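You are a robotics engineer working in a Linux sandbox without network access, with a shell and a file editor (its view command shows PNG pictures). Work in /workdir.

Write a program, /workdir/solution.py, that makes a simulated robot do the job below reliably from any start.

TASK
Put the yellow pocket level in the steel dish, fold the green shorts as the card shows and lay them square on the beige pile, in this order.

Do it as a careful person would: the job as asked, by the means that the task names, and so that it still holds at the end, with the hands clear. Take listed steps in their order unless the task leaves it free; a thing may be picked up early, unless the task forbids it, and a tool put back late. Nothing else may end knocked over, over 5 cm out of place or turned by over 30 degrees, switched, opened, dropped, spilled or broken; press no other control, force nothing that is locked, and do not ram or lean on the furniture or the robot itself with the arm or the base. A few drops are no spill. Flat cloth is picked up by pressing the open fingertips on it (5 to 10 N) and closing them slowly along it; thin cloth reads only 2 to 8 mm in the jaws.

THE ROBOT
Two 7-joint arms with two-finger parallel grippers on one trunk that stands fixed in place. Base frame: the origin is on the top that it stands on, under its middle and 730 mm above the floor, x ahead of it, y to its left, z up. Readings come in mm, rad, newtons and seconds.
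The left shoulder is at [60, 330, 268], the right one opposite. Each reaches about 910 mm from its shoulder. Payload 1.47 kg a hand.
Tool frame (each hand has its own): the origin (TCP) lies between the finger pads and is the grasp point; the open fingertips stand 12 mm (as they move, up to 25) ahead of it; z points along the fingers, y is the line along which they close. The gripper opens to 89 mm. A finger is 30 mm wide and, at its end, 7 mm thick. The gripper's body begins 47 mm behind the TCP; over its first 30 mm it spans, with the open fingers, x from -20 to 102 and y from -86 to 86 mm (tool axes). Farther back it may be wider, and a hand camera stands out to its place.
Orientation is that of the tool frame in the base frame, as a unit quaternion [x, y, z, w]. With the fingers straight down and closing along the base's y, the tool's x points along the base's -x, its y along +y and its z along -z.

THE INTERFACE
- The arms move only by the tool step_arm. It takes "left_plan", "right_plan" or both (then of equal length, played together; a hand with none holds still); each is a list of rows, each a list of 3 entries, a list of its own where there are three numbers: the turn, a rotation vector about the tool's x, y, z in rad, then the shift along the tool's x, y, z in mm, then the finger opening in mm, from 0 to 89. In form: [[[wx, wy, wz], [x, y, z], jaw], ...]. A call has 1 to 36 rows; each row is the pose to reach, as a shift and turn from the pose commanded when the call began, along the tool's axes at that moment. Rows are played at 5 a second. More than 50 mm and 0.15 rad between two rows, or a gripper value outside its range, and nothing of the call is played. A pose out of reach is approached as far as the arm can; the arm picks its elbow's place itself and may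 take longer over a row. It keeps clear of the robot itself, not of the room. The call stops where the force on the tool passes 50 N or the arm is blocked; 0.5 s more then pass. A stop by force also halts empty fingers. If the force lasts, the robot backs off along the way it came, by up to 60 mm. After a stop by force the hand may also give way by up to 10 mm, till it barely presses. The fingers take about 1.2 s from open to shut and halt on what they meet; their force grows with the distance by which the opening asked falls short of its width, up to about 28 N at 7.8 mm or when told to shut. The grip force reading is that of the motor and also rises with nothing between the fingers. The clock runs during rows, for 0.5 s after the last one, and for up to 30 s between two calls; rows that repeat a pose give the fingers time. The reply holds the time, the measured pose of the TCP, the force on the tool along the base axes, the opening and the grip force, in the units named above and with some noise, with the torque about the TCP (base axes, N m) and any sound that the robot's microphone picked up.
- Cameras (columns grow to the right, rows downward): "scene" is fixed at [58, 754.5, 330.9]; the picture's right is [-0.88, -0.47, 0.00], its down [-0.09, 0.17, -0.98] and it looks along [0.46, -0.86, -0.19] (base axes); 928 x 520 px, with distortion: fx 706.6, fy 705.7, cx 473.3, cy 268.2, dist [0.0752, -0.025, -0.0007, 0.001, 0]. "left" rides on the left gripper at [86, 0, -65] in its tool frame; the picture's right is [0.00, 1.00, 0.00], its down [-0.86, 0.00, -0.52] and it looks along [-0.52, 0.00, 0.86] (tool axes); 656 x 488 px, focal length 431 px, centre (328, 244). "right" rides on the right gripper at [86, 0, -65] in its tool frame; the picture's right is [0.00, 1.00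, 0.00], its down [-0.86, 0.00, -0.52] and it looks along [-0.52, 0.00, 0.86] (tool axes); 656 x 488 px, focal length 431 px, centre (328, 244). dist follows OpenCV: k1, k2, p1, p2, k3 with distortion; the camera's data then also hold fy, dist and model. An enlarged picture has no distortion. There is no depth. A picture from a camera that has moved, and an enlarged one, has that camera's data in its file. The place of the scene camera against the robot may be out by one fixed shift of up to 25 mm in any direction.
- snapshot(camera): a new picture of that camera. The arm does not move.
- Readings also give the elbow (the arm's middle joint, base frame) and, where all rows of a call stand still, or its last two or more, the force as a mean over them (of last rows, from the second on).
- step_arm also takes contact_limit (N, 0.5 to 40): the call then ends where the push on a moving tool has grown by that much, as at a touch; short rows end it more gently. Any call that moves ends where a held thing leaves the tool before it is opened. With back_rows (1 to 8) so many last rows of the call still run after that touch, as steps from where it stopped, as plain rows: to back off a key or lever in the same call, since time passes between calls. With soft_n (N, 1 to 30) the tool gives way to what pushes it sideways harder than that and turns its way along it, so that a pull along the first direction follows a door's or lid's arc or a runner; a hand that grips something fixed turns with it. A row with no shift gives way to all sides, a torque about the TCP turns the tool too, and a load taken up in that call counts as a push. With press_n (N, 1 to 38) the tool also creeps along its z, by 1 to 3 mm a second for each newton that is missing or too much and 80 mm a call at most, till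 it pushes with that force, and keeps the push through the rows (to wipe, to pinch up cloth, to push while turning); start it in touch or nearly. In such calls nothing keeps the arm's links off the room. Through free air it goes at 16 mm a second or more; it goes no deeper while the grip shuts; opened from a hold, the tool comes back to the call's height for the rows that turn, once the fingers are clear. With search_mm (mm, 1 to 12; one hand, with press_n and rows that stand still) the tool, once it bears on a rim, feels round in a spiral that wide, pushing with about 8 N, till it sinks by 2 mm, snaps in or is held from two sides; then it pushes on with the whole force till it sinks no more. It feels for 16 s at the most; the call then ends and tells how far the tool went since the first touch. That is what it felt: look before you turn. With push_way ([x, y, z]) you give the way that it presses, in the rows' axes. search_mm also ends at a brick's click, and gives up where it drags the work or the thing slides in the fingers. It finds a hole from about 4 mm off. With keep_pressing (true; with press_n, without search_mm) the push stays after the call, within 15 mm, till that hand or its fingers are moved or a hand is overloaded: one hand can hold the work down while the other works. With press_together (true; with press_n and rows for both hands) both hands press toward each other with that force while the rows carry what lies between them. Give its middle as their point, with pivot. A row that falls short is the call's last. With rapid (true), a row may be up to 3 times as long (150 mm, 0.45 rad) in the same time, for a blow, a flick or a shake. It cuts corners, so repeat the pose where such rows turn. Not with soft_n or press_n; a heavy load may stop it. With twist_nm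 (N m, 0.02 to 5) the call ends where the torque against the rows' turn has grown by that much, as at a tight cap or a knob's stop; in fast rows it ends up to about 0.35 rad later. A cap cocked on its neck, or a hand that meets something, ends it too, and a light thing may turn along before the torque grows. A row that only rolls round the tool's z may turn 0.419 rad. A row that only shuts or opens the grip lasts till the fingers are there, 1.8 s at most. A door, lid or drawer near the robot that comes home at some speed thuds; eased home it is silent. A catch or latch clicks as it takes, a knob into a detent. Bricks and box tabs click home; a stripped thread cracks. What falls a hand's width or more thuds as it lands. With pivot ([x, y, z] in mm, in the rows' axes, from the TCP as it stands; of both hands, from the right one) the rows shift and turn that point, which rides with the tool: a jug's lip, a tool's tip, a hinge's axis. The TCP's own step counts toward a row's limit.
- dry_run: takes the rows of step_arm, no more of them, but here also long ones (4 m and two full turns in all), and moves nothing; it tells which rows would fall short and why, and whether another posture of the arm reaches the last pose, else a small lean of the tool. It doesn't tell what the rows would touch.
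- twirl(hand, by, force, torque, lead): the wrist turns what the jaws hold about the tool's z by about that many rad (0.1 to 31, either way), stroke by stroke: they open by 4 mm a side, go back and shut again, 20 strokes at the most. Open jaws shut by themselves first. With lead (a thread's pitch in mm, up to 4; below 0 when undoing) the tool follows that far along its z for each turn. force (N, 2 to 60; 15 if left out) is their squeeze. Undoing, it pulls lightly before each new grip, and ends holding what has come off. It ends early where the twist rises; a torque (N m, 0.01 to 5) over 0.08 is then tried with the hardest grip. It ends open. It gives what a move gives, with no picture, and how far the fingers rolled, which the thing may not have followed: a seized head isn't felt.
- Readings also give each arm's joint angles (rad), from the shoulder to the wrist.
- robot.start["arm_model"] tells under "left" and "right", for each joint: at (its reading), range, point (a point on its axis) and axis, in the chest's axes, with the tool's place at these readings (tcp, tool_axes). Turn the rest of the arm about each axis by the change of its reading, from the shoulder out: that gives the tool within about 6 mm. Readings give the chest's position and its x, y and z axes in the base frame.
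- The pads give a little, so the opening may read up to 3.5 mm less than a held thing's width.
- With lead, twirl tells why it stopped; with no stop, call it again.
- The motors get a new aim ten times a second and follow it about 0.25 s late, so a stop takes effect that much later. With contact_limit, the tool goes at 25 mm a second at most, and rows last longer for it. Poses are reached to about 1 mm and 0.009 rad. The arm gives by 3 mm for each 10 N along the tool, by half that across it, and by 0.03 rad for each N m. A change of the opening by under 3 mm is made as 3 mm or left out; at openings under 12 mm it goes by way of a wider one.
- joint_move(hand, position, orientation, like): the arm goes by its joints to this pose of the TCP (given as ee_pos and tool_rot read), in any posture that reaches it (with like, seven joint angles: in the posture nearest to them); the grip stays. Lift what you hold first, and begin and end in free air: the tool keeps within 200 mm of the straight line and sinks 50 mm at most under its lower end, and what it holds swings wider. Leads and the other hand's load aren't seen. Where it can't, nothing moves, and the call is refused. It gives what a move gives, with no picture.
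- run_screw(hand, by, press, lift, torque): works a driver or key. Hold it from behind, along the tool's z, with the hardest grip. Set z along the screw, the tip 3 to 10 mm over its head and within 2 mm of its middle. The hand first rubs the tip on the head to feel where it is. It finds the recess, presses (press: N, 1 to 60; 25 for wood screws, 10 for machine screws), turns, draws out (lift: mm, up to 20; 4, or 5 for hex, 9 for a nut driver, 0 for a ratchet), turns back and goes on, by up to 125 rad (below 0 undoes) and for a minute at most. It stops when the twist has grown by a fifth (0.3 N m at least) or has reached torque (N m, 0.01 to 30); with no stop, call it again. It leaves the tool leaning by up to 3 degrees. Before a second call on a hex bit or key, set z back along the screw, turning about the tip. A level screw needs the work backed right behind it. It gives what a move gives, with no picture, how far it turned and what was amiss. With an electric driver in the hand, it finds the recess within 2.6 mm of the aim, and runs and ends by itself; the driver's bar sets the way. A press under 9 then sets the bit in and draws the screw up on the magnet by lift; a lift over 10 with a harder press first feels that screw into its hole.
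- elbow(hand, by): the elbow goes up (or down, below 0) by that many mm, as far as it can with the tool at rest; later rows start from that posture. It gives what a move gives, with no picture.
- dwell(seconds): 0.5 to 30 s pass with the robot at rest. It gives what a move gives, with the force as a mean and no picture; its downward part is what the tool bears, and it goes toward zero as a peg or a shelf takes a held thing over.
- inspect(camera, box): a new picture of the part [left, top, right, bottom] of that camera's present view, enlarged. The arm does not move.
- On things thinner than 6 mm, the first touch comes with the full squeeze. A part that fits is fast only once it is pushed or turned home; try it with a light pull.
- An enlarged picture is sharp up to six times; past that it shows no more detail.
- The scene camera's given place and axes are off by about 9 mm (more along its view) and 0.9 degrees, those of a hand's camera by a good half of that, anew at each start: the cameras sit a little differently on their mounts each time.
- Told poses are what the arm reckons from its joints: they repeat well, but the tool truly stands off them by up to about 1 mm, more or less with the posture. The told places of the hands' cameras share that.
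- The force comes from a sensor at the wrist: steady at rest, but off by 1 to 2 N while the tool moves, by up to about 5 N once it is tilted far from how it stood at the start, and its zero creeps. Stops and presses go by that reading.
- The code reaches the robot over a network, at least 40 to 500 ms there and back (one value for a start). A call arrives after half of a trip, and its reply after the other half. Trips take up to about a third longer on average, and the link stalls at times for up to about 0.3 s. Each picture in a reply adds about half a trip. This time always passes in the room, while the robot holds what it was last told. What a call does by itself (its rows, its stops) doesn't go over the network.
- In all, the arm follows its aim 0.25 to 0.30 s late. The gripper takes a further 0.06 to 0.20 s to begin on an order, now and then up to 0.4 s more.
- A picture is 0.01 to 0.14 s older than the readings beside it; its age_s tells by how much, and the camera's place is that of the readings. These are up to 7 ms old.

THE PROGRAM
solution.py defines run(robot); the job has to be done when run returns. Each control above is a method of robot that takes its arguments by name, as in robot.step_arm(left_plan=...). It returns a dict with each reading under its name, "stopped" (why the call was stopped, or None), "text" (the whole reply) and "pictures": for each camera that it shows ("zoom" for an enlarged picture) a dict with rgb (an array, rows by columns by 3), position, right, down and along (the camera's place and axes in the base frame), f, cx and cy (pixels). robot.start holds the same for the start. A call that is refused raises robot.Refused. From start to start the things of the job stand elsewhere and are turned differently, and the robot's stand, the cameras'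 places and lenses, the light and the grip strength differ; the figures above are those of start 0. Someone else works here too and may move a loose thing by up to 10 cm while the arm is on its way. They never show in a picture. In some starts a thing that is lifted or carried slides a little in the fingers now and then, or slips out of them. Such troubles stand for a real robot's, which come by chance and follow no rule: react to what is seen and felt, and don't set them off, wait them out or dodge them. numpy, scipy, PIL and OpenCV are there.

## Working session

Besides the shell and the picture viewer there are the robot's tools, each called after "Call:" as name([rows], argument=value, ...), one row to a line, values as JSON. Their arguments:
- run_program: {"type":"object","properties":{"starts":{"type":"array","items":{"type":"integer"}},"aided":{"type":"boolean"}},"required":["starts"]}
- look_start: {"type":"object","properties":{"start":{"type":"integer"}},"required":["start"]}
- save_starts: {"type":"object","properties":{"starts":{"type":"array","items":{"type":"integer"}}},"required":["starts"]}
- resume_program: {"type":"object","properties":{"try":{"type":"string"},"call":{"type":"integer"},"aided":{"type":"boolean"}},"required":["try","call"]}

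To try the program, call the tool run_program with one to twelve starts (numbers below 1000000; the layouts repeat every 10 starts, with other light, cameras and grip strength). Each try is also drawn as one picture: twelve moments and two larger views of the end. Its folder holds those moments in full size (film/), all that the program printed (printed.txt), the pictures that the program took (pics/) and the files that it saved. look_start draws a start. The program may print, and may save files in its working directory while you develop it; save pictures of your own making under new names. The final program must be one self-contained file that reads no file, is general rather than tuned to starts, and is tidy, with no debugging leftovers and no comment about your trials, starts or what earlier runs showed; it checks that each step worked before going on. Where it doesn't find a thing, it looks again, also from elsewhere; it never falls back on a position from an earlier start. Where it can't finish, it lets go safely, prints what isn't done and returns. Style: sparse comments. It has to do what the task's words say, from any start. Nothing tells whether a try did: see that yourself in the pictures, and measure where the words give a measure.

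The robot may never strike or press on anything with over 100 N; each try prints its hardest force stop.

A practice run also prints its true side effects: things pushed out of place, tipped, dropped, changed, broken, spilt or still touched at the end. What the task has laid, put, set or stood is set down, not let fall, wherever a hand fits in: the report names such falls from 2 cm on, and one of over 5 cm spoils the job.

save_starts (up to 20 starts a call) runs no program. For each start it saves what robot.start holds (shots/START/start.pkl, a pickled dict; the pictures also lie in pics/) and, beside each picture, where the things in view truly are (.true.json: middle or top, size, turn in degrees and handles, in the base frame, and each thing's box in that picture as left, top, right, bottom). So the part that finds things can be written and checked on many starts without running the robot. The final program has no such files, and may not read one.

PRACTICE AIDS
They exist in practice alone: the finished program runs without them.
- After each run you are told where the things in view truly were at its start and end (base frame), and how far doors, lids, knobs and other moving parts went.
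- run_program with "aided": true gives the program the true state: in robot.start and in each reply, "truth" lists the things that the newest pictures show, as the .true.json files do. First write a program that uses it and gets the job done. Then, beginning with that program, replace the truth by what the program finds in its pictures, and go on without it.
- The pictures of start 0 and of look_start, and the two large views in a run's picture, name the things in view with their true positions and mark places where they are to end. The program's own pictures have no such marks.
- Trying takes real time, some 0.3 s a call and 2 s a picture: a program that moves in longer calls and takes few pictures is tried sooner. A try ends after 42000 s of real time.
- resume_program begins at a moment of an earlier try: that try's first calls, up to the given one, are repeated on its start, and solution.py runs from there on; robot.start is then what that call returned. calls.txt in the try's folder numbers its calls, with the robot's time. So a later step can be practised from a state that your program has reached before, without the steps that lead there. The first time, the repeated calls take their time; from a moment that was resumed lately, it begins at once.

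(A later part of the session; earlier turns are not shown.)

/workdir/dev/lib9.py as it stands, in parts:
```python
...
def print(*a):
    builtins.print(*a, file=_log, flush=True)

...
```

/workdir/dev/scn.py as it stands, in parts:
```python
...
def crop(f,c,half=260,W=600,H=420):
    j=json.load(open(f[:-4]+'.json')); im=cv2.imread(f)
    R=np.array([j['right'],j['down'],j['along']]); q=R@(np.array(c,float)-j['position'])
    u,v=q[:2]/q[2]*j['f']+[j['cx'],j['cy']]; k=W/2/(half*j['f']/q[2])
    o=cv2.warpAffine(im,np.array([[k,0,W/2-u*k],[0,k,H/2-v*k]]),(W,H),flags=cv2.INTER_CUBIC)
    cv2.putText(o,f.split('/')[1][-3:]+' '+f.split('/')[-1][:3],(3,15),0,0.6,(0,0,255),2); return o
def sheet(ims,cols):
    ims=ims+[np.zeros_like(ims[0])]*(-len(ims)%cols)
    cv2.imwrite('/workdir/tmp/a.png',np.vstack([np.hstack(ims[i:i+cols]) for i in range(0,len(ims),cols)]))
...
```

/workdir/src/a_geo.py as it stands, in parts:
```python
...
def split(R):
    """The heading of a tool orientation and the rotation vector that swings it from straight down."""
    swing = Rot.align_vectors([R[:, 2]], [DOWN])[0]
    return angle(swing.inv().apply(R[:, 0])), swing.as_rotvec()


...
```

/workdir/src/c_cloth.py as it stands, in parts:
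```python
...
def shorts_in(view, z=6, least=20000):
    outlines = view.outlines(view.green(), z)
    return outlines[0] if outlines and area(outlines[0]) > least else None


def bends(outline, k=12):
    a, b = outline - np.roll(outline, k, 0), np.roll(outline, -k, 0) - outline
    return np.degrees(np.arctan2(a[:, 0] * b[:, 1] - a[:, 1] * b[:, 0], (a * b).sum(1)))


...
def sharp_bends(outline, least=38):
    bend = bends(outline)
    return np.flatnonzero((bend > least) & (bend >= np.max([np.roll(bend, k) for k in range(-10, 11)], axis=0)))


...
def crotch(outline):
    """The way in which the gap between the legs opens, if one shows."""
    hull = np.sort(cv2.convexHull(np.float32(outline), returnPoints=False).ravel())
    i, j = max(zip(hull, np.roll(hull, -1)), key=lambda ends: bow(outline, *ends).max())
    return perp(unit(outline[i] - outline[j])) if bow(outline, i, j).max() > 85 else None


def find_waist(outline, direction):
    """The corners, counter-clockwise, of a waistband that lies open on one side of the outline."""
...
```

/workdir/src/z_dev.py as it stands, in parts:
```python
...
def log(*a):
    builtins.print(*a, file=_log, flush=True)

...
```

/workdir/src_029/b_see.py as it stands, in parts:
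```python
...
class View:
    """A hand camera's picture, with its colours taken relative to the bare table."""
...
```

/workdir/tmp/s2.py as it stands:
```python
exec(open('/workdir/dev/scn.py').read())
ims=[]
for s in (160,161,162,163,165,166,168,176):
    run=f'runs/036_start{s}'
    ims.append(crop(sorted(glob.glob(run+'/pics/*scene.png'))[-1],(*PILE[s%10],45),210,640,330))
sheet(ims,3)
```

```bash
cd /workdir; for s in 160 161 162 163 165 166 167 168 169 175 176; do echo "--- $s"; grep -E "^track|^folded|track forced" runs/036_start$s/log.txt | cut -c1-230 | head -4;  awk '/^spread/{f=1} /^leg on leg/{exit} f' runs/036_start$s/log.txt | grep -E "^spread|hems|pinched|stroked|carried" | cut -c1-150; done
```

```text
--- 160
   track forced 0 alone 0 shift [ 0. -0. -0.]
   track forced -4 alone 0 shift [  1.6 -35.2   0.5]
   track forced -12 alone 0 shift [ 19.   -4.6 -12.8]
   track forced -8 alone 0 shift [  5.3 -70.6  -0.8]
spread (517,-336,-38.2) area 170457 widths [211.8 185.9 219.3 196.7] hems [-444.   56. -452.  -22.]
   stroked t=243.5 real=4606 | l [204, -57, 29] g20.7 F[1.2, 1.7, 5.5]
   hems [-448.   -2. -452.  -20.]
   pinched t=269.6 real=5251 | l [178, -84, 27] g4.4 F[0.6, 1.1, 8.9] | r [499, -320, 30] g6.4 F[-0.5, -0.4, 6.9]
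   carried t=273.2 real=5359 | l [206, -9, 376] g4.4 F[0.7, -1.1, -2.1] | r [479, -312, 315] g6.0 F[-0.6, 0.9, -1.2]
   carried t=276.3 real=5445 | l [57, -142, 339] g4.4 F[1.0, -1.0, -2.3] | r [330, -446, 260] g5.3 F[-0.5, 0.9, -1.0]
   carried t=280.1 real=5560 | l [319, 91, 37] g4.8 F[-3.6, -4.8, 11.5] | r [592, -211, 35] g6.0 F[-1.7, -1.6, 8.7]
--- 161
   track forced 0 alone 147 shift [ 0. -0.  0.]
   track forced -3 alone 165 shift [  2.7 -19.5  -0.9]
   track forced -12 alone 140 shift [   8.5 -110.3   -0.8]
   track forced -9 alone 162 shift [  5.8 -61.4  -2.7]
spread (585,73,10.1) area 195259 widths [238.3 235.4 249.3 241. ] hems [-452.   42. -448.   -8.]
   stroked t=225.2 real=4016 | r [174, -6, 28] g19.6 F[0.8, -1.3, 5.1]
   hems [-450.   40. -450.   26.]
   pinched t=251.8 real=4319 | l [160, 28, 28] g4.4 F[0.4, 0.5, 7.4] | r [562, 72, 29] g7.8 F[0.3, -0.2, 8.2]
   carried t=255.3 real=4451 | l [156, 77, 376] g4.1 F[5.3, -0.6, -2.2] | r [562, 19, 314] g6.3 F[-5.3, 0.8, 0.2]
   carried t=258.1 real=4532 | l [131, -121, 340] g4.1 F[5.7, -0.6, -2.5] | r [534, -180, 260] g6.3 F[-5.9, 0.8, 0.5]
   carried t=261.9 real=4645 | l [177, 224, 33] g4.1 F[1.3, -1.6, 5.9] | r [582, 166, 31] g6.3 F[-3.0, -1.4, 6.7]
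--- 162
   track forced -2 alone 0 shift [  4.9 -15.2  -0.3]
   track forced -2 alone 0 shift [ 24.  -46.7   0.5]
   track forced -2 alone 0 shift [  9.5 -80.4   6.2]
   track forced -3 alone 0 shift [  33.4 -106.2    5.8]
spread (565,-59,-8.9) area 186395 widths [272.1 192.7 293.9 211.5] hems [-428.   32. -418.  -40.]
   stroked t=210.8 real=3887 | l [171, -16, 28] g19.5 F[0.0, -2.0, 4.8]
   hems [-430.   36. -422.   18.]
   pinched t=228.8 real=4202 | l [175, 28, 28] g3.6 F[-0.6, 1.5, 11.1] | r [542, -53, 30] g6.0 F[0.2, -0.3, 8.2]
   carried t=232.1 real=4319 | l [214, -1, 376] g3.6 F[1.7, -2.0, -2.2] | r [473, -289, 315] g4.8 F[-1.8, 1.0, -0.7]
   carried t=234.4 real=4405 | l [67, -136, 340] g3.6 F[2.3, -2.2, -2.3] | r [324, -424, 261] g4.8 F[-2.4, 1.7, 0.0]
   carried t=237.8 real=4527 | l [326, 99, 33] g3.9 F[0.4, -0.9, 2.6] | r [584, -189, 32] g5.1 F[-2.6, -1.6, 7.3]
--- 163
   track forced -4 alone 0 shift [  5.  -34.1  -0.1]
   track forced -4 alone 0 shift [  7.  -70.7   4. ]
   track forced -4 alone 0 shift [   8.4 -109.     8.3]
   track forced -7 alone 0 shift [  15.8 -146.     8.5]
spread (577,25,1.1) area 182826 widths [248.4 199.1 260.7 211.6] hems [-426.   58. -432.  -12.]
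   stroked t=199.4 real=3482 | l [176, 53, 27] g20.1 F[-0.3, 1.5, 4.0]
   hems [-434.    0. -436.  -14.]
   pinched t=222.5 real=3935 | l [169, 8, 27] g5.0 F[0.5, 1.1, 8.4] | r [552, 28, 28] g7.3 F[-0.8, 0.1, 8.1]
   carried t=225.5 real=4030 | l [164, 73, 376] g5.0 F[1.3, 0.1, -1.8] | r [554, 18, 315] g5.6 F[-1.6, 0.5, -0.8]
   carried t=227.8 real=4089 | l [136, -125, 340] g5.0 F[1.6, -0.2, -2.0] | r [526, -181, 259] g5.6 F[-1.8, 0.2, -0.8]
   carried t=231.2 real=4210 | l [185, 224, 33] g5.3 F[0.2, -0.9, 2.2] | r [574, 168, 33] g5.6 F[-1.8, -1.3, 7.1]
--- 165
   track forced -18 alone 0 shift [ 28.  -46.2 -17. ]
   track forced -17 alone 0 shift [ 52.3 -76.8 -17.4]
   track forced -18 alone 0 shift [ 14.4 -81.5 -11.9]
   track forced -18 alone 0 shift [  11.9 -126.1   -7.3]
spread (568,-49,-8.6) area 188480 widths [244.2 205.7 267.  213.1] hems [-452.   34. -438.  -20.]
   stroked t=229.7 real=3865 | l [150, 0, 40] g20.2 F[-0.1, 0.2, -0.1]
   hems [-454.   32. -442.  -16.]
   stroked t=244.2 real=4051 | l [148, -1, 33] g20.5 F[-0.1, 0.2, 0.0]
   hems [-454.   32. -440.  -12.]
   pinched t=267.9 real=4513 | l [158, 22, 28] g4.3 F[0.0, 0.1, 7.1] | r [543, -44, 29] g6.5 F[-0.7, -0.8, 7.2]
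   carried t=271.2 real=4607 | l [161, 77, 376] g4.3 F[0.6, 0.1, -1.7] | r [557, 18, 315] g4.7 F[-0.5, 0.3, -1.3]
   carried t=272.5 real=4636 | l [154, 78, 376] g4.3 F[1.6, -0.2, -1.7] | r [564, 17, 314] g4.7 F[-1.6, 0.8, -1.1]
   carried t=275.1 real=4699 | l [127, -121, 341] g4.3 F[2.1, -0.2, -2.1] | r [535, -182, 260] g4.7 F[-2.0, 0.9, -1.0]
   carried t=279.2 real=4819 | l [175, 225, 33] g3.6 F[1.4, -2.8, 7.3] | r [583, 167, 34] g5.0 F[-1.6, -0.9, 6.4]
--- 166
   track forced 0 alone 244 shift [ 0. -0.  0.]
   track forced -8 alone 247 shift [  8.2 -31.   -4.7]
   track forced 0 alone 247 shift [ 0. -0.  0.]
   track forced -15 alone 239 shift [  7.4 -77.8  -7. ]
spread (610,42,3.3) area 212237 widths [240.1 280.7 264.8 303.5] hems [-440.   66. -444.    4.]
   stroked t=190.3 real=3187 | l [193, 71, 28] g20.7 F[0.6, 1.6, 4.4]
   hems [-440.   16. -444.    8.]
   pinched t=212.9 real=3586 | l [194, 27, 28] g4.4 F[0.4, -0.4, 6.0] | r [584, 41, 30] g6.8 F[-1.0, -1.8, 8.0]
   carried t=215.9 real=3710 | l [161, 74, 376] g4.4 F[2.2, -0.4, -1.5] | r [557, 17, 315] g6.0 F[-2.4, 0.4, -0.3]
   carried t=218.1 real=3774 | l [133, -124, 339] g4.4 F[3.1, -0.4, -2.0] | r [529, -182, 258] g6.0 F[-3.1, 0.6, 0.0]
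   carried t=221.5 real=3874 | l [182, 224, 32] g4.8 F[0.0, -1.3, 4.9] | r [577, 168, 33] g6.5 F[-1.3, -1.9, 6.6]
--- 167
   track forced -0 alone 0 shift [  9.4 -18.3   0.6]
   track forced -2 alone 0 shift [ 28.9 -47.7  -0.1]
   track forced -3 alone 0 shift [ 47.  -12.3  -7.3]
   track forced -2 alone 0 shift [ 66.4 -44.5  -5.7]
spread (619,53,-1.1) area 218215 widths [261.9 257.7 288.5 283.3] hems [-462.   28. -454.  -40.]
   stroked t=232.2 real=3690 | l [190, 38, 28] g19.5 F[0.3, -2.4, 4.7]
   hems [-464.   28. -458.   16.]
   pinched t=256.1 real=4124 | l [188, 82, 27] g3.2 F[-1.1, 0.7, 9.9] | r [594, 55, 28] g10.2 F[-1.1, -0.6, 8.3]
   carried t=259.6 real=4228 | l [152, 76, 376] g3.2 F[1.6, -0.4, -1.9] | r [564, 17, 315] g9.9 F[-1.9, -0.1, -0.3]
   carried t=262.2 real=4286 | l [125, -123, 340] g3.2 F[2.3, -0.4, -1.9] | r [535, -182, 260] g9.9 F[-1.5, 0.0, -0.3]
   carried t=265.9 real=4402 | l [172, 226, 31] g3.5 F[0.5, -0.7, 0.8] | r [585, 166, 32] g9.9 F[-0.9, -1.9, 5.7]
--- 168
   track forced 0 alone 0 shift [ 0. -0. -0.]
   track forced -5 alone 0 shift [  4.4 -34.9  -1.4]
   track forced -10 alone 0 shift [  2.5 -72.2  -2.2]
   track forced -16 alone 0 shift [ 10.3 -26.2 -13.7]
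spread (537,-303,-35.7) area 183864 widths [236.8 235.6 256.1 223.6] hems [-438.   42. -438.  -12.]
   stroked t=273.6 real=5192 | l [204, -73, 28] g20.0 F[-1.0, -0.8, 4.5]
   hems [-448.   42. -442.   28.]
   pinched t=303.2 real=5784 | l [219, -33, 27] g4.3 F[1.0, 0.9, 7.6] | r [519, -285, 29] g7.2 F[-1.1, 1.7, 8.7]
   carried t=306.9 real=5865 | l [208, 4, 376] g4.3 F[0.5, 0.2, -2.2] | r [477, -294, 315] g5.2 F[-0.7, 0.7, -1.1]
   carried t=308.4 real=5888 | l [204, 9, 376] g4.3 F[2.0, -1.4, -2.2] | r [482, -298, 315] g5.2 F[-2.0, 2.0, -0.8]
   carried t=311.4 real=5937 | l [56, -125, 340] g4.3 F[1.9, -1.3, -2.3] | r [331, -432, 262] g5.2 F[-1.9, 2.1, -0.6]
   carried t=315.3 real=6041 | l [315, 111, 32] g4.3 F[0.5, -1.0, 1.1] | r [594, -200, 31] g5.2 F[-2.4, 0.1, 4.9]
--- 169
   track forced -7 alone 0 shift [ 11.1 -13.9  -6. ]
   track forced -6 alone 0 shift [ 21.4 -48.8  -3.4]
   track forced -6 alone 0 shift [ 46.2 -18.8  -9.9]
   track forced -6 alone 0 shift [  6.2 -80.9   2.6]
spread (581,-89,-5.7) area 207735 widths [231.5 274.3 255.  302.6] hems [-438.   58. -442.  -10.]
   stroked t=209.8 real=3941 | l [176, -11, 28] g19.8 F[0.3, 2.1, 4.8]
   hems [-440.    8. -442.   -8.]
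   pinched t=231.9 real=4400 | l [167, -49, 28] g4.8 F[0.9, 1.4, 8.0] | r [558, -86, 29] g9.6 F[-1.5, 0.3, 7.3]
   carried t=235.1 real=4503 | l [208, 3, 376] g4.5 F[0.8, -1.3, -2.0] | r [477, -297, 315] g4.8 F[-1.5, 1.4, -0.7]
   carried t=237.4 real=4562 | l [59, -131, 340] g4.5 F[1.1, -1.5, -2.0] | r [328, -430, 260] g4.8 F[-2.0, 2.1, -0.6]
   carried t=241.5 real=4697 | l [320, 104, 33] g3.5 F[-0.1, -1.6, 3.3] | r [591, -196, 34] g5.1 F[-1.0, -1.4, 7.4]
--- 175
   track forced -24 alone 0 shift [  37.  -138.6  -18.2]
   track forced -26 alone 0 shift [   2.3 -120.1  -16.2]
   track forced -26 alone 0 shift [   1.4 -158.1  -13.3]
   track forced -27 alone 0 shift [  26.4 -189.5  -17. ]
spread (579,-45,-5.7) area 196213 widths [232.5 239.1 250.6 234.9] hems [-436.   80. -444.   18.]
   stroked t=229.7 real=3661 | l [176, 62, 30] g19.5 F[1.5, 2.4, 4.2]
   hems [-442.   38. -450.   18.]
   pinched t=251.9 real=4104 | l [168, 24, 29] g3.8 F[0.7, 1.7, 7.9] | r [556, -41, 30] g7.0 F[-0.2, 0.2, 8.2]
   carried t=255.0 real=4212 | l [160, 77, 376] g3.5 F[2.5, 0.4, -2.7] | r [556, 18, 315] g6.1 F[-2.3, 0.3, -0.4]
   carried t=257.3 real=4278 | l [132, -122, 341] g3.5 F[3.2, 0.4, -3.2] | r [528, -182, 259] g6.1 F[-3.2, 0.4, 0.1]
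   carried t=260.8 real=4399 | l [181, 224, 32] g3.5 F[-0.1, -1.1, 5.6] | r [578, 167, 34] g6.7 F[-1.8, -1.8, 8.0]
--- 176
   track forced 0 alone 250 shift [ 0. -0.  0.]
   track forced -5 alone 242 shift [  4.2 -24.6  -2.1]
   track forced -15 alone 239 shift [  7.4 -77.8  -7. ]
   track forced -11 alone 254 shift [   1.9 -119.1    2.9]
spread (613,39,0.6) area 214076 widths [244.2 276.3 267.7 306.5] hems [-442.   62. -444.   -8.]
   stroked t=212.0 real=3498 | l [200, 74, 28] g19.6 F[0.4, 1.9, 4.4]
   hems [-442.   10. -444.   -6.]
   pinched t=233.8 real=3854 | l [197, 36, 29] g3.9 F[-0.1, 1.9, 8.0] | r [589, 40, 29] g10.4 F[0.4, 0.1, 7.4]
   carried t=237.1 real=3967 | l [158, 76, 375] g3.6 F[2.4, -0.4, -1.8] | r [557, 19, 315] g10.1 F[-2.7, 0.3, -0.5]
   carried t=239.6 real=4036 | l [130, -122, 340] g3.6 F[3.6, -0.7, -2.3] | r [529, -179, 261] g10.1 F[-4.1, -0.1, 0.0]
   carried t=243.2 real=4144 | l [181, 224, 32] g3.6 F[1.6, -2.0, 4.2] | r [577, 168, 32] g9.5 F[-1.5, -1.7, 7.0]
```

```bash
cd /workdir; for s in 160 161 162 163 165 166 167 168 169 175 176; do echo "--- $s"; grep -E "^track|^folded" runs/036_start$s/log.txt | cut -c1-230 | head -4; grep -A2 "k..F" runs/036_start$s/log.txt | grep "T green" | tail -1 | cut -c1-160; done; cat dev/scn.py; ls runs/036_start160/pics | head -80 | tr '\n' ' '
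```

```text
--- 160
track (221,425,0.7) (221,425,0.7) (221,425,0.7)
folded (209,424,5.2) miss 6.1 own [17.1 19.8] pile (221,425,0.7) [22.4 21.3] offset [-11.9  -0.7] box [ 0.1  6.7 -0.1 -6.7] on pile [ 5.3 19.2 -5.8  3.1]
folded (210,426,4.6) miss 5.5 own [17.7 19.8] pile (221,425,0.7) [20.7 21.1] offset [-10.8   1.4] box [ 1.1  7.4 -1.1 -7.4] on pile [ 1.8 19.4 -4.9  3.3]
      T green work s centre=[337,297,42] own_corners=[[427,186,65],[409,144,40],[466,247,40],[477,280,44]] top_z=68 lies_open=0.3
--- 161
track (156,626,4.7) (156,626,4.7) (110,769,-4.9)
folded (121,781,-10.3) miss 5.6 own [13.3 21.8] pile (110,769,-4.9) [14.  30.6] offset [10.2 12.8] box [-0.5  7.1  0.5 -7.1] on pile [-14.2   9.9   4.3   5.2]
folded (120,780,-10.1) miss 5.9 own [12.4 21.7] pile (110,769,-4.9) [14.1 30.6] offset [ 9.2 12.1] box [-1.   7.5  1.  -7.5] on pile [-14.5  10.1   3.9   2.6]
      T green work s centre=[204,619,43] own_corners=[[265,489,47],[231,472,35],[339,543,56],[331,538,41]] top_z=66 lies_open=0.29
--- 162
track (242,664,-14.4) (241,680,-14.1) (241,680,-14.1)
folded (235,688,-11.0) miss 5.8 own [12.9 33.2] pile (241,680,-14.1) [12.7 23.4] offset [-7.2  5.9] box [-0.5  1.7  0.5 -1.7] on pile [ 0.9 14.4  0.  13.5]
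folded (233,685,-10.3) miss 5.6 own [12.8 34.4] pile (241,680,-14.1) [12.5 23.8] offset [-9.   3.2] box [-1.9  1.4  1.9 -1.4] on pile [-0.9 13.1  1.  13.3]
      T green work s centre=[329,537,48] own_corners=[[459,460,38],[338,368,37],[431,470,51],[464,529,40]] top_z=79 lies_open=0.3
--- 163
track (245,642,-6.8) (244,676,-6.7) (244,676,-6.7)
folded (253,700,-12.8) miss 9.8 own [20.8 27.4] pile (244,676,-6.7) [16.3 32.8] offset [ 6.4 24.7] box [ -1.5  19.3   1.5 -19.3] on pile [-10.5  31.1   2.2  -0.4]
folded (254,699,-12.9) miss 9.7 own [20.6 26.5] pile (244,676,-6.7) [17.5 33.2] offset [ 6.6 24.1] box [ -1.8  19.9   1.8 -19.9] on pile [-9.6 31.   2.9 -0.2]
      T green work s centre=[333,535,42] own_corners=[[402,476,36],[384,397,39],[452,435,41],[468,450,45]] top_z=64 lies_open=0.29
--- 165
track (228,618,0.3) (187,654,17.3) (187,654,17.3)
folded (193,663,8.7) miss 8.4 own [ 8.2 42.6] pile (187,654,17.3) [23.9 44. ] offset [7.9 6.9] box [ 1.  1. -1. -1.] on pile [-18.3  -5.2  -2.    3.4]
folded (191,663,8.6) miss 8.0 own [10.1 41.4] pile (187,654,17.3) [24.1 44.6] offset [6.2 7.9] box [-0.8  3.4  0.8 -3.4] on pile [-22.3  -2.3  -2.4   1.5]
      T green work s centre=[320,543,44] own_corners=[[426,481,38],[353,394,33],[464,506,37],[450,524,34]] top_z=70 lies_open=0.29
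--- 166
track (190,551,-1.5) (190,551,-1.5) (76,768,-7.7)
folded (83,766,-13.0) miss 7.0 own [32.7 38.6] pile (76,768,-7.7) [31.  32.5] offset [ 7.7 -1. ] box [-3.7 -7.   3.7  7. ] on pile [-20.5 -18.4   3.8  -0.2]
folded (81,766,-12.8) miss 7.2 own [34.6 37.8] pile (76,768,-7.7) [32.4 32.9] offset [ 5.  -1.1] box [-5.9 -7.1  5.9  7.1] on pile [-26.4 -18.4   3.2  -0.5]
      T green work s centre=[165,613,41] own_corners=[[250,476,36],[138,421,32],[289,548,68],[311,558,50]] top_z=84 lies_open=0.33
--- 167
track (252,623,-9.7) (189,672,-4.0) (189,672,-4.0)
folded (196,692,-6.9) miss 10.4 own [29.1 32.5] pile (189,672,-4.0) [25.  32.7] offset [ 5.2 20.1] box [-18.6 -15.5  18.6  15.5] on pile [-25.4   0.5  20.6  24.9]
folded (198,695,-8.1) miss 10.7 own [31.2 38. ] pile (189,672,-4.0) [26.3 32.7] offset [ 7.3 23.4] box [-17.7 -17.5  17.7  17.5] on pile [-27.3   0.1  20.5  25.5]
      T green work s centre=[311,535,41] own_corners=[[456,593,1],[299,388,33],[447,470,3],[454,555,18]] top_z=71 lies_open=0.33
--- 168
track (235,471,0.3) (235,471,0.3) (235,471,0.3)
folded (238,483,0.5) miss 5.2 own [12.6 20.6] pile (235,471,0.3) [10.5 29.5] offset [ 2.3 11.9] box [-7.6  6.8  7.6 -6.8] on pile [-4.5 19.1 10.3  5.1]
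folded (236,482,1.2) miss 5.0 own [12.4 21. ] pile (235,471,0.3) [11.6 29. ] offset [ 0.4 10.9] box [-8.4  7.   8.4 -7. ] on pile [-5.  19.2 10.5  5.2]
      T green work s centre=[349,345,44] own_corners=[[391,205,35],[429,231,40],[500,316,42],[496,298,56]] top_z=71 lies_open=0.3
--- 169
track (164,627,4.1) (151,639,10.1) (151,639,10.1)
folded (168,706,4.5) miss 14.6 own [54.2 50.3] pile (151,639,10.1) [84.3 49.6] offset [29.4 63.6] box [-16.1 -35.2  16.1  35.2] on pile [-13.   24.9  35.7  86.9]
      T green work s centre=[301,587,38] own_corners=[[429,672,1],[324,409,34],[409,473,47],[427,727,32]] top_z=70 lies_open=0.39
--- 175
track (262,531,-0.9) (186,652,17.3) (186,652,17.3)
folded (207,676,-1.5) miss 11.3 own [12.9 38.2] pile (186,652,17.3) [38.  79.6] offset [27.1 16.3] box [ -1.5  14.    1.5 -14. ] on pile [-36.6  13.5   0.4  -0.1]
folded (206,675,-1.4) miss 11.0 own [13.6 37.7] pile (186,652,17.3) [39.  78.3] offset [26.1 15.9] box [ -1.4  13.9   1.4 -13.9] on pile [-37.6  12.5   0.6  -1.8]
      T green work s centre=[316,526,35] own_corners=[[369,434,1],[336,391,4],[459,475,29],[441,480,9]] top_z=62 lies_open=0.28
--- 176
track (189,546,-1.0) (189,546,-1.0) (77,770,-8.1)
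folded (124,795,-21.2) miss 11.6 own [48.2 47.6] pile (77,770,-8.1) [45.5 61.7] offset [43.1 31.8] box [-21.1 -22.   21.1  22. ] on pile [-45.   -9.   47.2   8.8]
folded (122,797,-21.4) miss 11.4 own [46.6 43.9] pile (77,770,-8.1) [44.1 60.8] offset [41.2 33. ] box [-18.5 -22.1  18.5  22.1] on pile [-45.   -9.2  42.    7.5]
      T green work s centre=[186,629,42] own_corners=[[335,590,2],[115,435,12],[258,499,34],[366,652,15]] top_z=66 lies_open=0.36
import cv2,json,numpy as np,sys,glob,re
def crop(f,c,half=260,W=600,H=420):
    j=json.load(open(f[:-4]+'.json')); im=cv2.imread(f)
    R=np.array([j['right'],j['down'],j['along']]); q=R@(np.array(c,float)-j['position'])
    u,v=q[:2]/q[2]*j['f']+[j['cx'],j['cy']]; k=W/2/(half*j['f']/q[2])
    o=cv2.warpAffine(im,np.array([[k,0,W/2-u*k],[0,k,H/2-v*k]]),(W,H),flags=cv2.INTER_CUBIC)
    cv2.putText(o,f.split('/')[1][-3:]+' '+f.split('/')[-1][:3],(3,15),0,0.6,(0,0,255),2); return o
def sheet(ims,cols):
    ims=ims+[np.zeros_like(ims[0])]*(-len(ims)%cols)
    cv2.imwrite('/workdir/tmp/a.png',np.vstack([np.hstack(ims[i:i+cols]) for i in range(0,len(ims),cols)]))
PILE={0:(345,255),1:(227,604),2:(326,499),3:(355,509),4:(202,598),5:(355,545),6:(182,597),7:(310,507),8:(369,318),9:(306,510)}
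def at_time(run,t):
    best=None
    for l in open(run+'/calls.txt'):
        m=l.split()
        if len(m)>3 and m[3]=='snapshot' and float(m[1])>=t-0.05 and glob.glob(run+'/pics/%03d_scene.png'%int(m[0])): return run+'/pics/%03d_scene.png'%int(m[0])
000_left.json 000_left.png 000_right.json 000_right.png 000_scene.json 000_scene.png 006_right.json 006_right.png 010_left.json 010_left.png 012_left.json 012_left.png 015_left.json 015_left.png 018_left.json 018_left.png 022_right.json 022_right.png 024_right.json 024_right.png 027_right.json 027_right.png 033_right.json 033_right.png 047_right.json 047_right.png 050_right.json 050_right.png 055_right.json 055_right.png 066_left.json 066_left.png 070_left.json 070_left.png 078_scene.json 078_scene.png 085_right.json 085_right.png 090_right.json 090_right.png 097_scene.json 097_scene.png 105_right.json 105_right.png 111_right.json 111_right.png 112_left.json 112_left.png 121_scene.json 121_scene.png 129_right.json 129_right.png 145_left.json 145_left.png 155_scene.json 155_scene.png 163_left.json 163_left.png 166_right.json 166_right.png 180_scene.json 180_scene.png 190_left.json 190_left.png 191_scene.json 191_scene.png 197_scene.json 197_scene.png 200_scene.json 200_scene.png 203_scene.json 203_scene.png 206_scene.json 206_scene.png 209_scene.json 209_scene.png 212_left.json 212_left.png 215_right.json 215_right.png 
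```

```bash
cd /workdir; cat > tmp/dc.py <<'E'
import re,glob,numpy as np,sys
for f in sorted(sum((glob.glob(f'/workdir/runs/{r}_*/log.txt') for r in sys.argv[1:]),[])):
    L=open(f).read().split('\n')
    for i,l in enumerate(L):
        if l.startswith('leg on leg'):
            m=re.match(r'leg on leg \((.*?),(.*?),(.*?)\) (.*?) \[(.*)\]',l); x,y,a=map(float,m.groups()[:3])
            t=next((L[j] for j in range(i-1,i-3,-1) if 'own_corners' in L[j]),None)
            if not t: continue
            c=np.array(eval(re.search(r'own_corners=(\S+)',t).group(1)),float)
            R=np.array([[np.cos(np.radians(a)),np.sin(np.radians(a))],[-np.sin(np.radians(a)),np.cos(np.radians(a))]])
            loc=np.c_[(c[:,:2]-[x,y])@R.T,c[:,2]].round().astype(int)
            print(f.split('/')[3],m.group(4),' '.join(map(str,loc.tolist())),re.search(r'top_z=\d+',t).group(0))
E
python3 tmp/dc.py 029 033 034 035 036
```

```text
029_start140 length 473 width 261 area 112072 [-473, -204, 1] [-473, -280, 7] [-20, -172, 30] [-17, -164, 12] top_z=43
029_start141 length 527 width 263 area 122439 [-537, -147, 14] [-378, -249, 1] [5, -137, 4] [-79, -158, 15] top_z=38
029_start142 length 480 width 254 area 113634 [-486, -202, 1] [-460, -256, 13] [-25, -198, 2] [-40, -179, 11] top_z=56
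029_start144 length 483 width 253 area 112008 [-471, -205, 2] [-471, -243, 13] [-36, -187, 11] [-23, -169, 12] top_z=56
029_start147 length 470 width 272 area 114318 [-457, -206, 2] [-467, -281, 12] [-2, -171, 22] [-15, -163, 11] top_z=36
029_start148 length 479 width 258 area 114777 [-476, -177, 2] [-474, -262, 11] [-12, -186, 12] [-22, -169, 6] top_z=43
029_start149 length 471 width 266 area 111892 [-466, -217, 1] [-465, -273, 16] [-8, -184, 35] [-8, -160, 11] top_z=45
029_start153 length 499 width 262 area 116341 [-486, -203, 13] [-465, -274, 12] [-13, -178, 7] [-23, -161, 1] top_z=34
035_start161 length 500 width 254 area 117899 [-364, 12, 1] [-379, -94, 1] [-194, -35, 2] [-301, 65, 1] top_z=97
035_start163 length 500 width 254 area 117899 [-358, -43, 1] [-394, -144, 1] [-202, -124, 2] [-286, -5, 1] top_z=98
035_start164 length 500 width 254 area 117899 [-372, 11, 1] [-393, -93, 1] [-205, -47, 2] [-305, 60, 1] top_z=97
035_start165 length 500 width 254 area 117899 [-313, -45, 1] [-349, -145, 1] [-156, -127, 2] [-239, -7, 1] top_z=97
035_start166 length 500 width 254 area 117899 [-356, -47, 1] [-372, -152, 1] [-186, -98, 2] [-291, 3, 1] top_z=97
035_start167 length 500 width 254 area 117899 [-300, -17, 1] [-318, -121, 1] [-131, -71, 2] [-234, 33, 1] top_z=97
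035_start169 length 500 width 254 area 117899 [-500, -30, 1] [-424, -103, 1] [-362, 80, 2] [-506, 52, 1] top_z=97
036_start160 length 491 width 271 area 118414 [-482, -237, 2] [-484, -278, 9] [-22, -176, 23] [-24, -155, 13] top_z=46
036_start161 length 474 width 260 area 111857 [-473, -233, 2] [-468, -262, 12] [-9, -169, 36] [-15, -171, 10] top_z=48
036_start162 length 491 width 271 area 117861 [-469, -236, 3] [-458, -278, 13] [-21, -146, 24] [-27, -171, 7] top_z=41
036_start163 length 483 width 253 area 109845 [-473, -167, 2] [-486, -238, 9] [-16, -189, 20] [-10, -167, 16] top_z=39
036_start165 length 493 width 269 area 118532 [-493, -210, 2] [-451, -286, 16] [-10, -171, 8] [-24, -156, 1] top_z=35
036_start166 length 475 width 269 area 113195 [-477, -225, 7] [-462, -275, 2] [-11, -162, 36] [-9, -161, 11] top_z=55
036_start167 length 511 width 279 area 130067 [-506, -208, 21] [-415, -251, 3] [11, -174, 7] [-38, -170, 7] top_z=43
036_start168 length 478 width 261 area 108307 [-446, -267, 21] [-472, -231, 2] [-19, -150, 14] [-5, -153, 44] top_z=48
036_start169 length 492 width 268 area 119417 [-483, -235, 13] [-474, -272, 13] [-18, -172, 41] [-32, -172, 23] top_z=50
036_start175 length 477 width 268 area 117363 [-468, -227, 4] [-465, -267, 15] [-13, -171, 18] [-38, -165, 10] top_z=36
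036_start176 length 484 width 268 area 113651 [-471, -208, 11] [-459, -274, 13] [-6, -168, 11] [-31, -161, 8] top_z=34
```

```bash
cd /workdir; for s in 160 161 162 163 165 166 167 168 169 175 176; do echo -n "$s "; awk '/^spread/{f=1} /^leg on leg/{exit} f' runs/036_start$s/log.txt | grep -B1 -E "T green" | head -2 | sed -e 's/.*real=[0-9]* //' -e 's/g[0-9.]* F[^]]*]//g' -e 's/.*own_corners=//' | tr '\n' ' '; echo; done; cat > tmp/s3.py <<'E'
exec(open('/workdir/dev/scn.py').read())
ims=[]
for s in (160,161,162,163,165,166,169,175,176):
    run=f'runs/036_start{s}'
    ims.append(crop(sorted(glob.glob(run+'/pics/*scene.png'))[4],(350,40 if s not in(160,162,169) else -150,200),330,640,480))
sheet(ims,3)
E
python3 tmp/s3.py
```

```text
160 | l [206, -9, 376]  | r [479, -312, 315]  [[178,40,104],[147,28,106],[464,-317,137],[478,-303,149]] top_z=364 lies_open=0.15 
161 | l [156, 77, 376]  | r [562, 19, 314]  [[86,103,122],[91,79,119],[541,-5,134],[545,36,129]] top_z=368 lies_open=0.13 
162 | l [214, -1, 376]  | r [473, -289, 315]  [[163,14,124],[146,-2,114],[480,-296,159],[493,-266,133]] top_z=374 lies_open=0.14 
163 | l [164, 73, 376]  | r [554, 18, 315]  [[110,99,109],[100,77,116],[552,13,122],[562,26,140]] top_z=367 lies_open=0.13 
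165 | l [154, 78, 376]  | r [564, 17, 314]  [[94,98,120],[104,58,102],[553,9,141],[547,45,149]] top_z=368 lies_open=0.15 
166 | l [161, 74, 376]  | r [557, 17, 315]  [[89,104,119],[99,58,95],[553,-10,144],[553,31,140]] top_z=363 lies_open=0.13 
167 | l [152, 76, 376]  | r [564, 17, 315]  [[101,47,117],[182,-4,2],[599,21,129],[556,50,133]] top_z=367 lies_open=0.16 
168 | l [204, 9, 376]  | r [482, -298, 315]  [[160,4,120],[183,62,120],[491,-274,153],[460,-322,139]] top_z=363 lies_open=0.16 
169 | l [208, 3, 376]  | r [477, -297, 315]  [[176,38,130],[145,30,111],[461,-315,129],[475,-281,132]] top_z=366 lies_open=0.13 
175 | l [160, 77, 376]  | r [556, 18, 315]  [[97,93,127],[93,61,111],[546,-16,140],[532,13,141]] top_z=369 lies_open=0.14 
176 | l [158, 76, 375]  | r [557, 19, 315]  [[93,73,127],[97,49,106],[554,13,131],[536,44,133]] top_z=373 lies_open=0.13 
```

View /workdir/tmp/a.png

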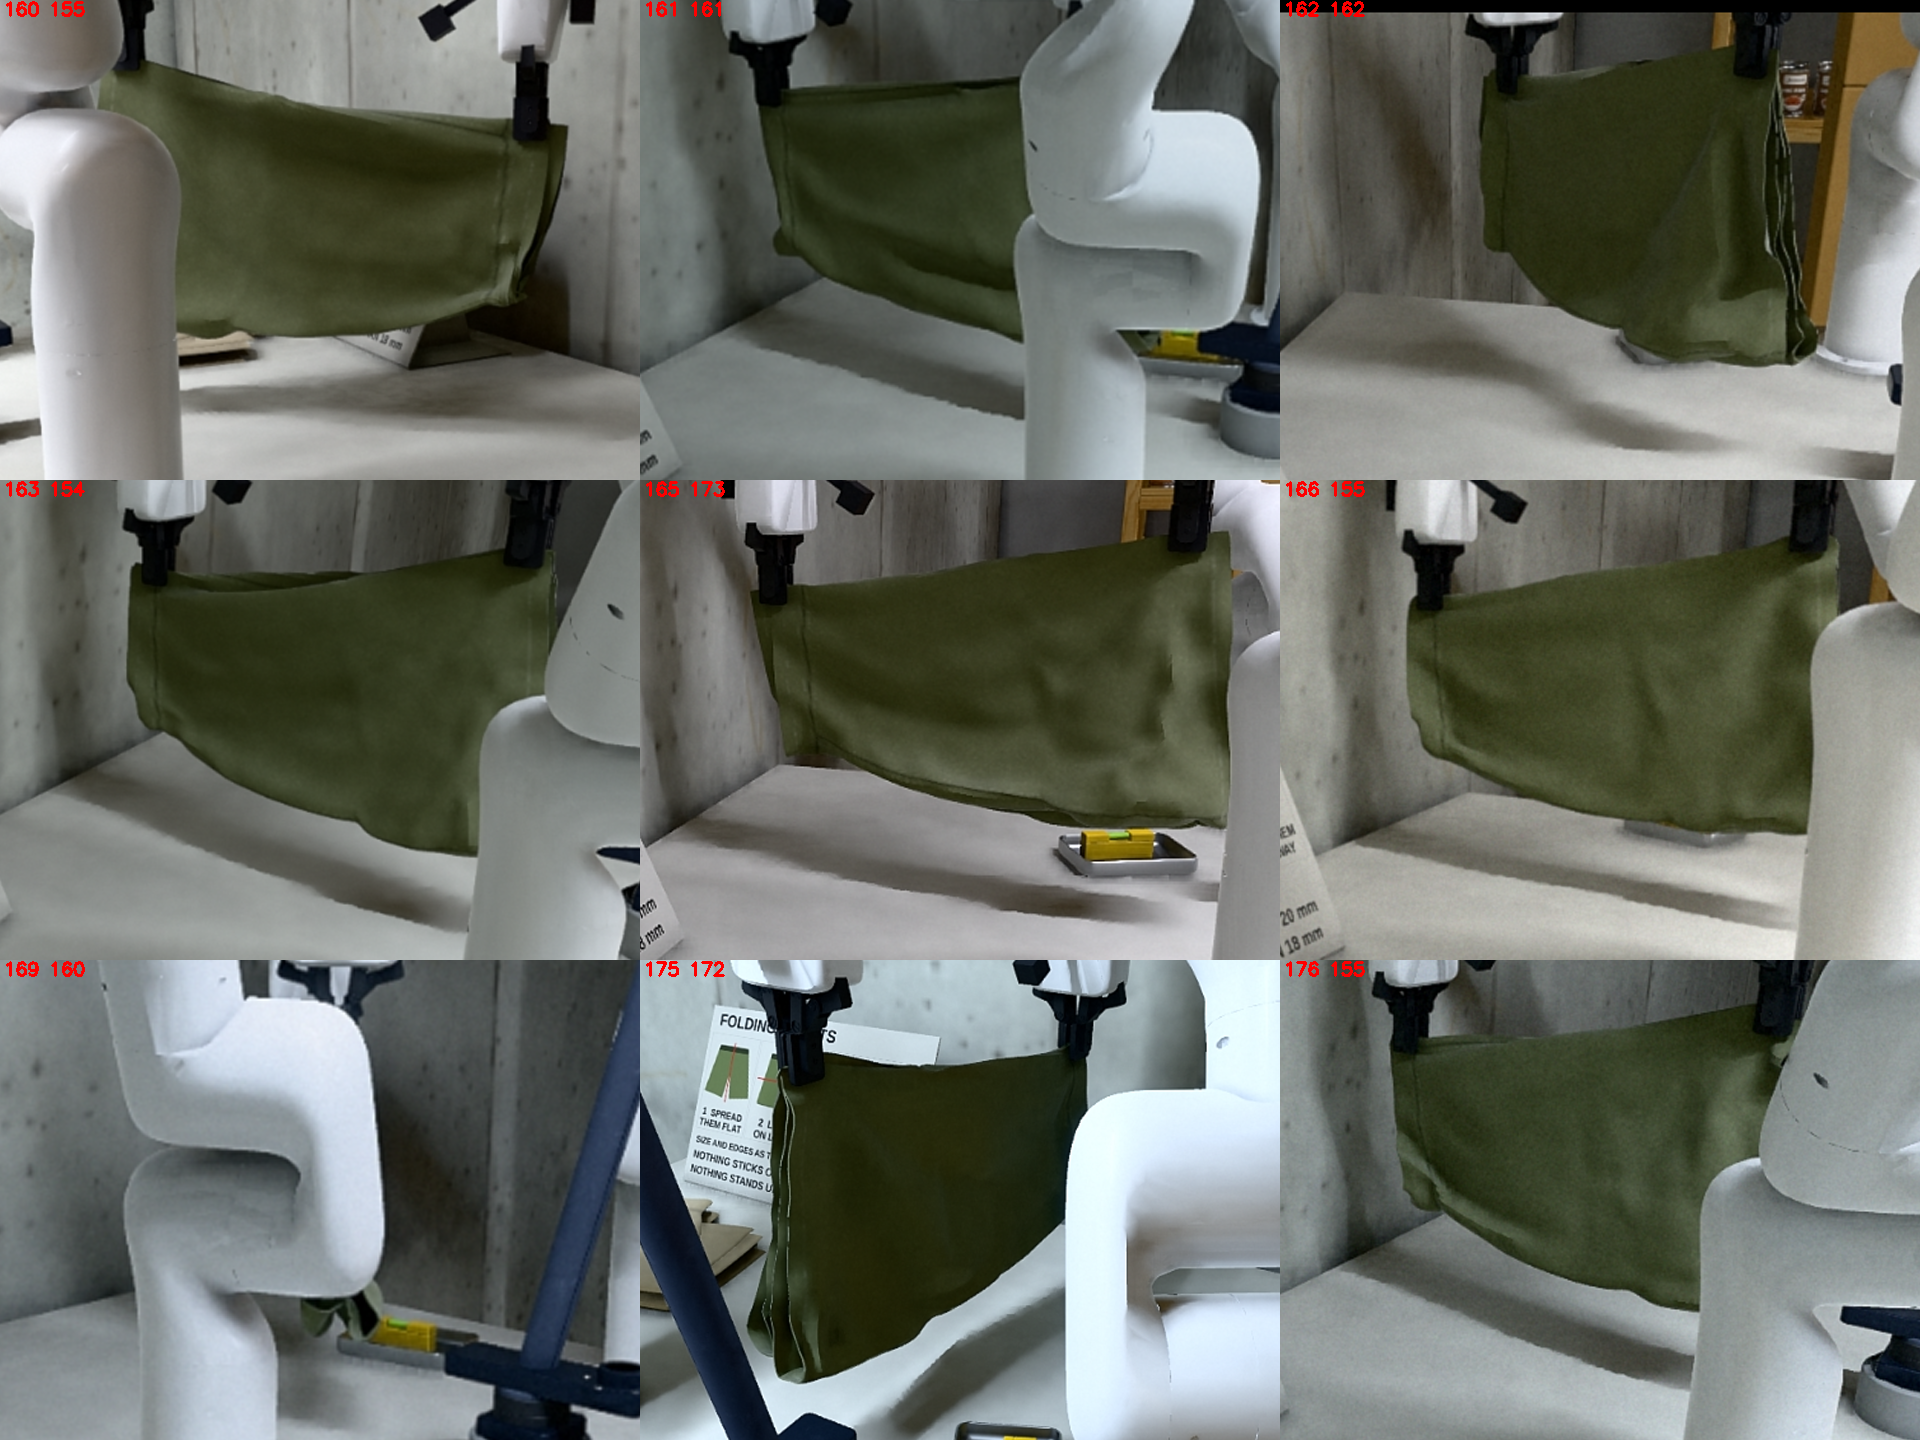

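```bash
cd /workdir; cat tmp/p.py; cat > tmp/t2.py <<'E'
exec(open('/workdir/tmp/p.py').read())
for f in ['/workdir/runs/036_start164/k04H.png','/workdir/runs/036_start164/k07H.png','/workdir/runs/036_start164/k08A.png']:
    im=cv2.imread(f); n=im.shape[0]
    v=View(dict(rgb=im[:,:,::-1],right=[0,-1,0],down=[-1,0,0],along=[0,0,-1],position=np.array([0,0,1100.]),f=1000,cx=n/2,cy=n/2))
    o=shorts_in(v,0)
    c=crotch(o); print(f, c, [find_waist(o,a) is not None for a in (0,-35,35,180)])
    b=bends(o); print([(o[i].round(),round(b[i])) for i in sharp_bends(o,30)])
E
python3 tmp/t2.py; sed -n 55,140p runs/036_start164/log.txt | cut -c1-200 | grep -v "place\|   q"
```

```text
log=print; V={}
import sys,json,glob,time
exec(open('/workdir/src/a_geo.py').read()); exec(open('/workdir/src/b_see.py').read()); exec(open('/workdir/src/c_cloth.py').read())
np.set_printoptions(precision=1,suppress=True,linewidth=200)
def load(f):
    j=json.load(open(f[:-4]+'.json')); j['rgb']=cv2.imread(f)[:,:,::-1].copy(); return View(j)
def survey(k):
    return [load(f) for f in sorted(glob.glob(f'/workdir/runs/010_start{20+k}/pics/0*t.png')) if '000_' not in f]
def truth(k):
    T={}
    for t in json.load(open(f'/workdir/runs/010_start{20+k}/truth.json')):
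        for e in t or []:
            if 'centre' in e or e['name'] not in T: T.setdefault(e['name'],e); T[e['name']]=e if 'centre' in e else T[e['name']]
    return T
def rect(view, centre, theta, half, mm, z=8.0):
    s = np.arange(half, -half, -mm)
    U, V = np.meshgrid(s, s, indexing="ij")
    P = np.array(centre[:2]) + U[..., None] * way(theta) + V[..., None] * way(theta + 90)
    px = view.pixel(np.dstack([P, np.full_like(U, z)])).astype(np.float32)
    return cv2.remap(view.rgb, px[..., 0], px[..., 1], cv2.INTER_LINEAR)[:,:,::-1].copy()
def fs(f): return 'None' if f is None else '(%.0f,%.0f,%.1f)'%(*f.origin,f.yaw)
/workdir/runs/036_start164/k04H.png [-1.   0.1] [True, True, True, False]
[(array([168., 179.]), 69), (array([-166.,  263.]), 60), (array([-209.,  193.]), 43), (array([-227., -121.]), 63), (array([-137., -244.]), 49), (array([ 162., -178.]), 107)]
/workdir/runs/036_start164/k07H.png [-1.   0.2] [True, True, True, False]
[(array([-126.,  250.]), 62), (array([-173.,  235.]), 100), (array([-197.,  159.]), 72), (array([-250.,  -92.]), 69), (array([ 162., -204.]), 110), (array([214., 146.]), 76)]
/workdir/runs/036_start164/k08A.png [-1.   0.2] [True, True, True, False]
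[(array([208., 146.]), 76), (array([-129.,  249.]), 49), (array([-178.,  233.]), 99), (array([-201.,  157.]), 74), (array([-255.,  -95.]), 68), (array([ 155., -207.]), 111)]
   corner right [ 104.4 -124.5] -> [  98.6 -130.3] 93
   touch t=130.0 real=1710 | l [565, 173, 69] g3.5 F[0.1, -0.4, -0.2] | r [127, -125, 24] g54.7 F[-0.6, -2.0, 7.7]
   pinched t=134.6 real=1864 | l [565, 173, 69] g3.5 F[0.1, -0.4, -0.3] | r [127, -124, 27] g9.6 F[0.2, -2.0, 9.2]
   carried t=138.7 real=2010 | l [403, 306, 536] g3.5 F[-0.1, -0.7, -1.1] | r [334, -168, 537] g9.3 F[0.1, 0.2, -1.4]
      T green work s centre=[377,78,296] own_corners=[[386,292,493],[330,-176,522],[370,-91,73],[454,238,123]] top_z=536 lies_open=0.19
   carried t=141.7 real=2119 | l [591, 280, 485] g3.5 F[-0.4, -0.5, -1.5] | r [523, -194, 487] g9.3 F[-0.2, 0.1, -1.4]
   carried t=145.8 real=2291 | l [213, 270, 87] g3.5 F[-0.4, -0.3, 0.1] | r [163, -81, 87] g9.3 F[-0.2, 0.0, 0.0]
== k04H t=156.0 real=2488 area 154377
      T green work s centre=[302,90,12] own_corners=[[177,285,16],[122,-44,7],[500,-109,15],[508,250,17]] top_z=70 lies_open=0.65
   corner right [ 500.4 -104.3] -> [500.1 -95.1] 5
   touch t=166.2 real=2582 | r [502, -68, 27] g46.4 F[-0.9, -1.4, 7.2]
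   pinched t=175.2 real=2818 | r [502, -66, 28] g3.5 F[-2.3, 1.5, 8.0]
   carried t=183.6 real=2983 | r [199, -416, 300] g3.2 F[0.0, 0.5, -1.1]
== k05T t=186.8 real=3053 area 86070
      T green work s centre=[227,-233,62] own_corners=[[225,110,9],[166,-227,1],[215,-442,260],[325,-327,7]] top_z=285 lies_open=0.36
   corner left [228.6 111.1] -> [220.8 118. ] 84
   touch t=194.7 real=3209 | l [228, 90, 24] g54.4 F[-1.4, 0.2, 6.8] | r [199, -415, 299] g3.2 F[0.0, 0.3, -1.1]
   pinched t=199.5 real=3308 | l [229, 88, 27] g9.6 F[-0.9, 0.4, 9.6] | r [199, -415, 299] g3.2 F[0.0, 0.4, -1.2]
   carried t=203.6 real=3395 | l [281, 250, 518] g9.6 F[0.0, -1.0, -1.0] | r [152, -206, 517] g3.2 F[0.0, 0.4, -1.7]
      T green work s centre=[205,-30,304] own_corners=[[287,262,505],[136,-172,31],[162,-235,475],[261,-92,204]] top_z=521 lies_open=0.21
   carried t=205.6 real=3435 | l [190, 262, 497] g9.6 F[-0.4, -0.6, -0.7] | r [69, -167, 498] g3.2 F[0.2, 0.6, -1.6]
   carried t=209.8 real=3529 | l [565, 173, 72] g9.6 F[0.0, -0.1, 0.0] | r [433, -293, 72] g3.2 F[-0.1, -0.1, 0.3]
== k06B t=216.6 real=3760 area 132488
      T green work s centre=[391,-87,18] own_corners=[[571,184,60],[64,-159,24],[451,-350,25],[433,-150,2]] top_z=76 lies_open=0.56
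   corner right [  59.7 -169.1] -> [  52.  -174.8] 86
   touch t=224.1 real=3950 | l [565, 173, 72] g9.6 F[-0.1, 0.1, 0.3] | r [78, -168, 27] g54.7 F[-5.2, -2.2, 10.5]
   pinched t=233.3 real=4197 | l [565, 173, 72] g9.6 F[0.0, -0.1, 0.0] | r [80, -168, 28] g3.8 F[0.8, -2.3, 14.5]
   carried t=237.6 real=4308 | l [400, 305, 537] g9.6 F[0.1, -0.5, -1.3] | r [335, -168, 537] g3.8 F[-0.1, 0.2, -1.2]
      T green work s centre=[375,71,278] own_corners=[[404,317,525],[334,-168,528],[354,-111,68],[473,186,91]] top_z=546 lies_open=0.19
   carried t=240.2 real=4370 | l [588, 279, 488] g9.6 F[0.0, -0.4, -1.0] | r [524, -194, 486] g3.8 F[0.2, 0.1, -1.6]
   carried t=244.4 real=4476 | l [212, 269, 87] g9.6 F[-0.2, 0.0, -0.1] | r [164, -81, 86] g3.8 F[0.1, 0.0, 0.1]
== k07H t=254.2 real=4565 area 158798
      T green work s centre=[317,82,11] own_corners=[[151,249,33],[98,-37,5],[500,-137,6],[552,211,19]] top_z=62 lies_open=0.67
TROUBLE time limit
== k08A t=255.6 real=4569 area 158861
      T green work s centre=[317,82,11] own_corners=[[151,249,33],[98,-37,5],[500,-137,6],[552,211,19]] top_z=62 lies_open=0.67
TROUBLE time limit
END the shorts are not folded neatly on the pile
```

```bash
cd /workdir; python3 tmp/s2.py; for s in 160 161 162 163 165 166 168; do echo -n "$s "; awk '/^folded/{f=1} f' runs/036_start$s/log.txt | grep -o "top_z=[0-9]*" | tr '\n' ' '; awk '/^folded/{f=1} f' runs/036_start$s/log.txt | grep " pat " | sed -e 's/.*F\[//' -e 's/.*, //' | tr '\n' ' '; echo; done
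```

```text
160 top_z=73 top_z=67 top_z=67 top_z=67 top_z=67 top_z=68 top_z=68 1.3] 5.9] 3.6] -0.6] -0.2] 
161 top_z=79 top_z=70 top_z=69 top_z=66 top_z=66 top_z=66 top_z=66 1.8] 4.6] 3.4] 0.9] 2.2] 
162 top_z=86 top_z=81 top_z=81 top_z=81 top_z=80 top_z=79 top_z=79 3.3] 4.3] 8.0] 2.2] 0.5] 
163 top_z=68 top_z=66 top_z=66 top_z=66 top_z=66 top_z=64 top_z=64 0.8] 5.4] 4.2] 0.2] 1.4] 
165 top_z=81 top_z=81 top_z=79 top_z=78 top_z=78 top_z=70 top_z=70 2.5] 9.1] 9.3] 1.8] 2.0] 
166 top_z=84 top_z=84 top_z=84 top_z=84 top_z=84 top_z=84 top_z=84 0.5] 1.2] 4.0] 0.9] 0.9] 
168 top_z=75 top_z=75 top_z=74 top_z=72 top_z=72 top_z=71 top_z=71 0.6] 0.6] 1.2] -0.5] 0.0] 
```

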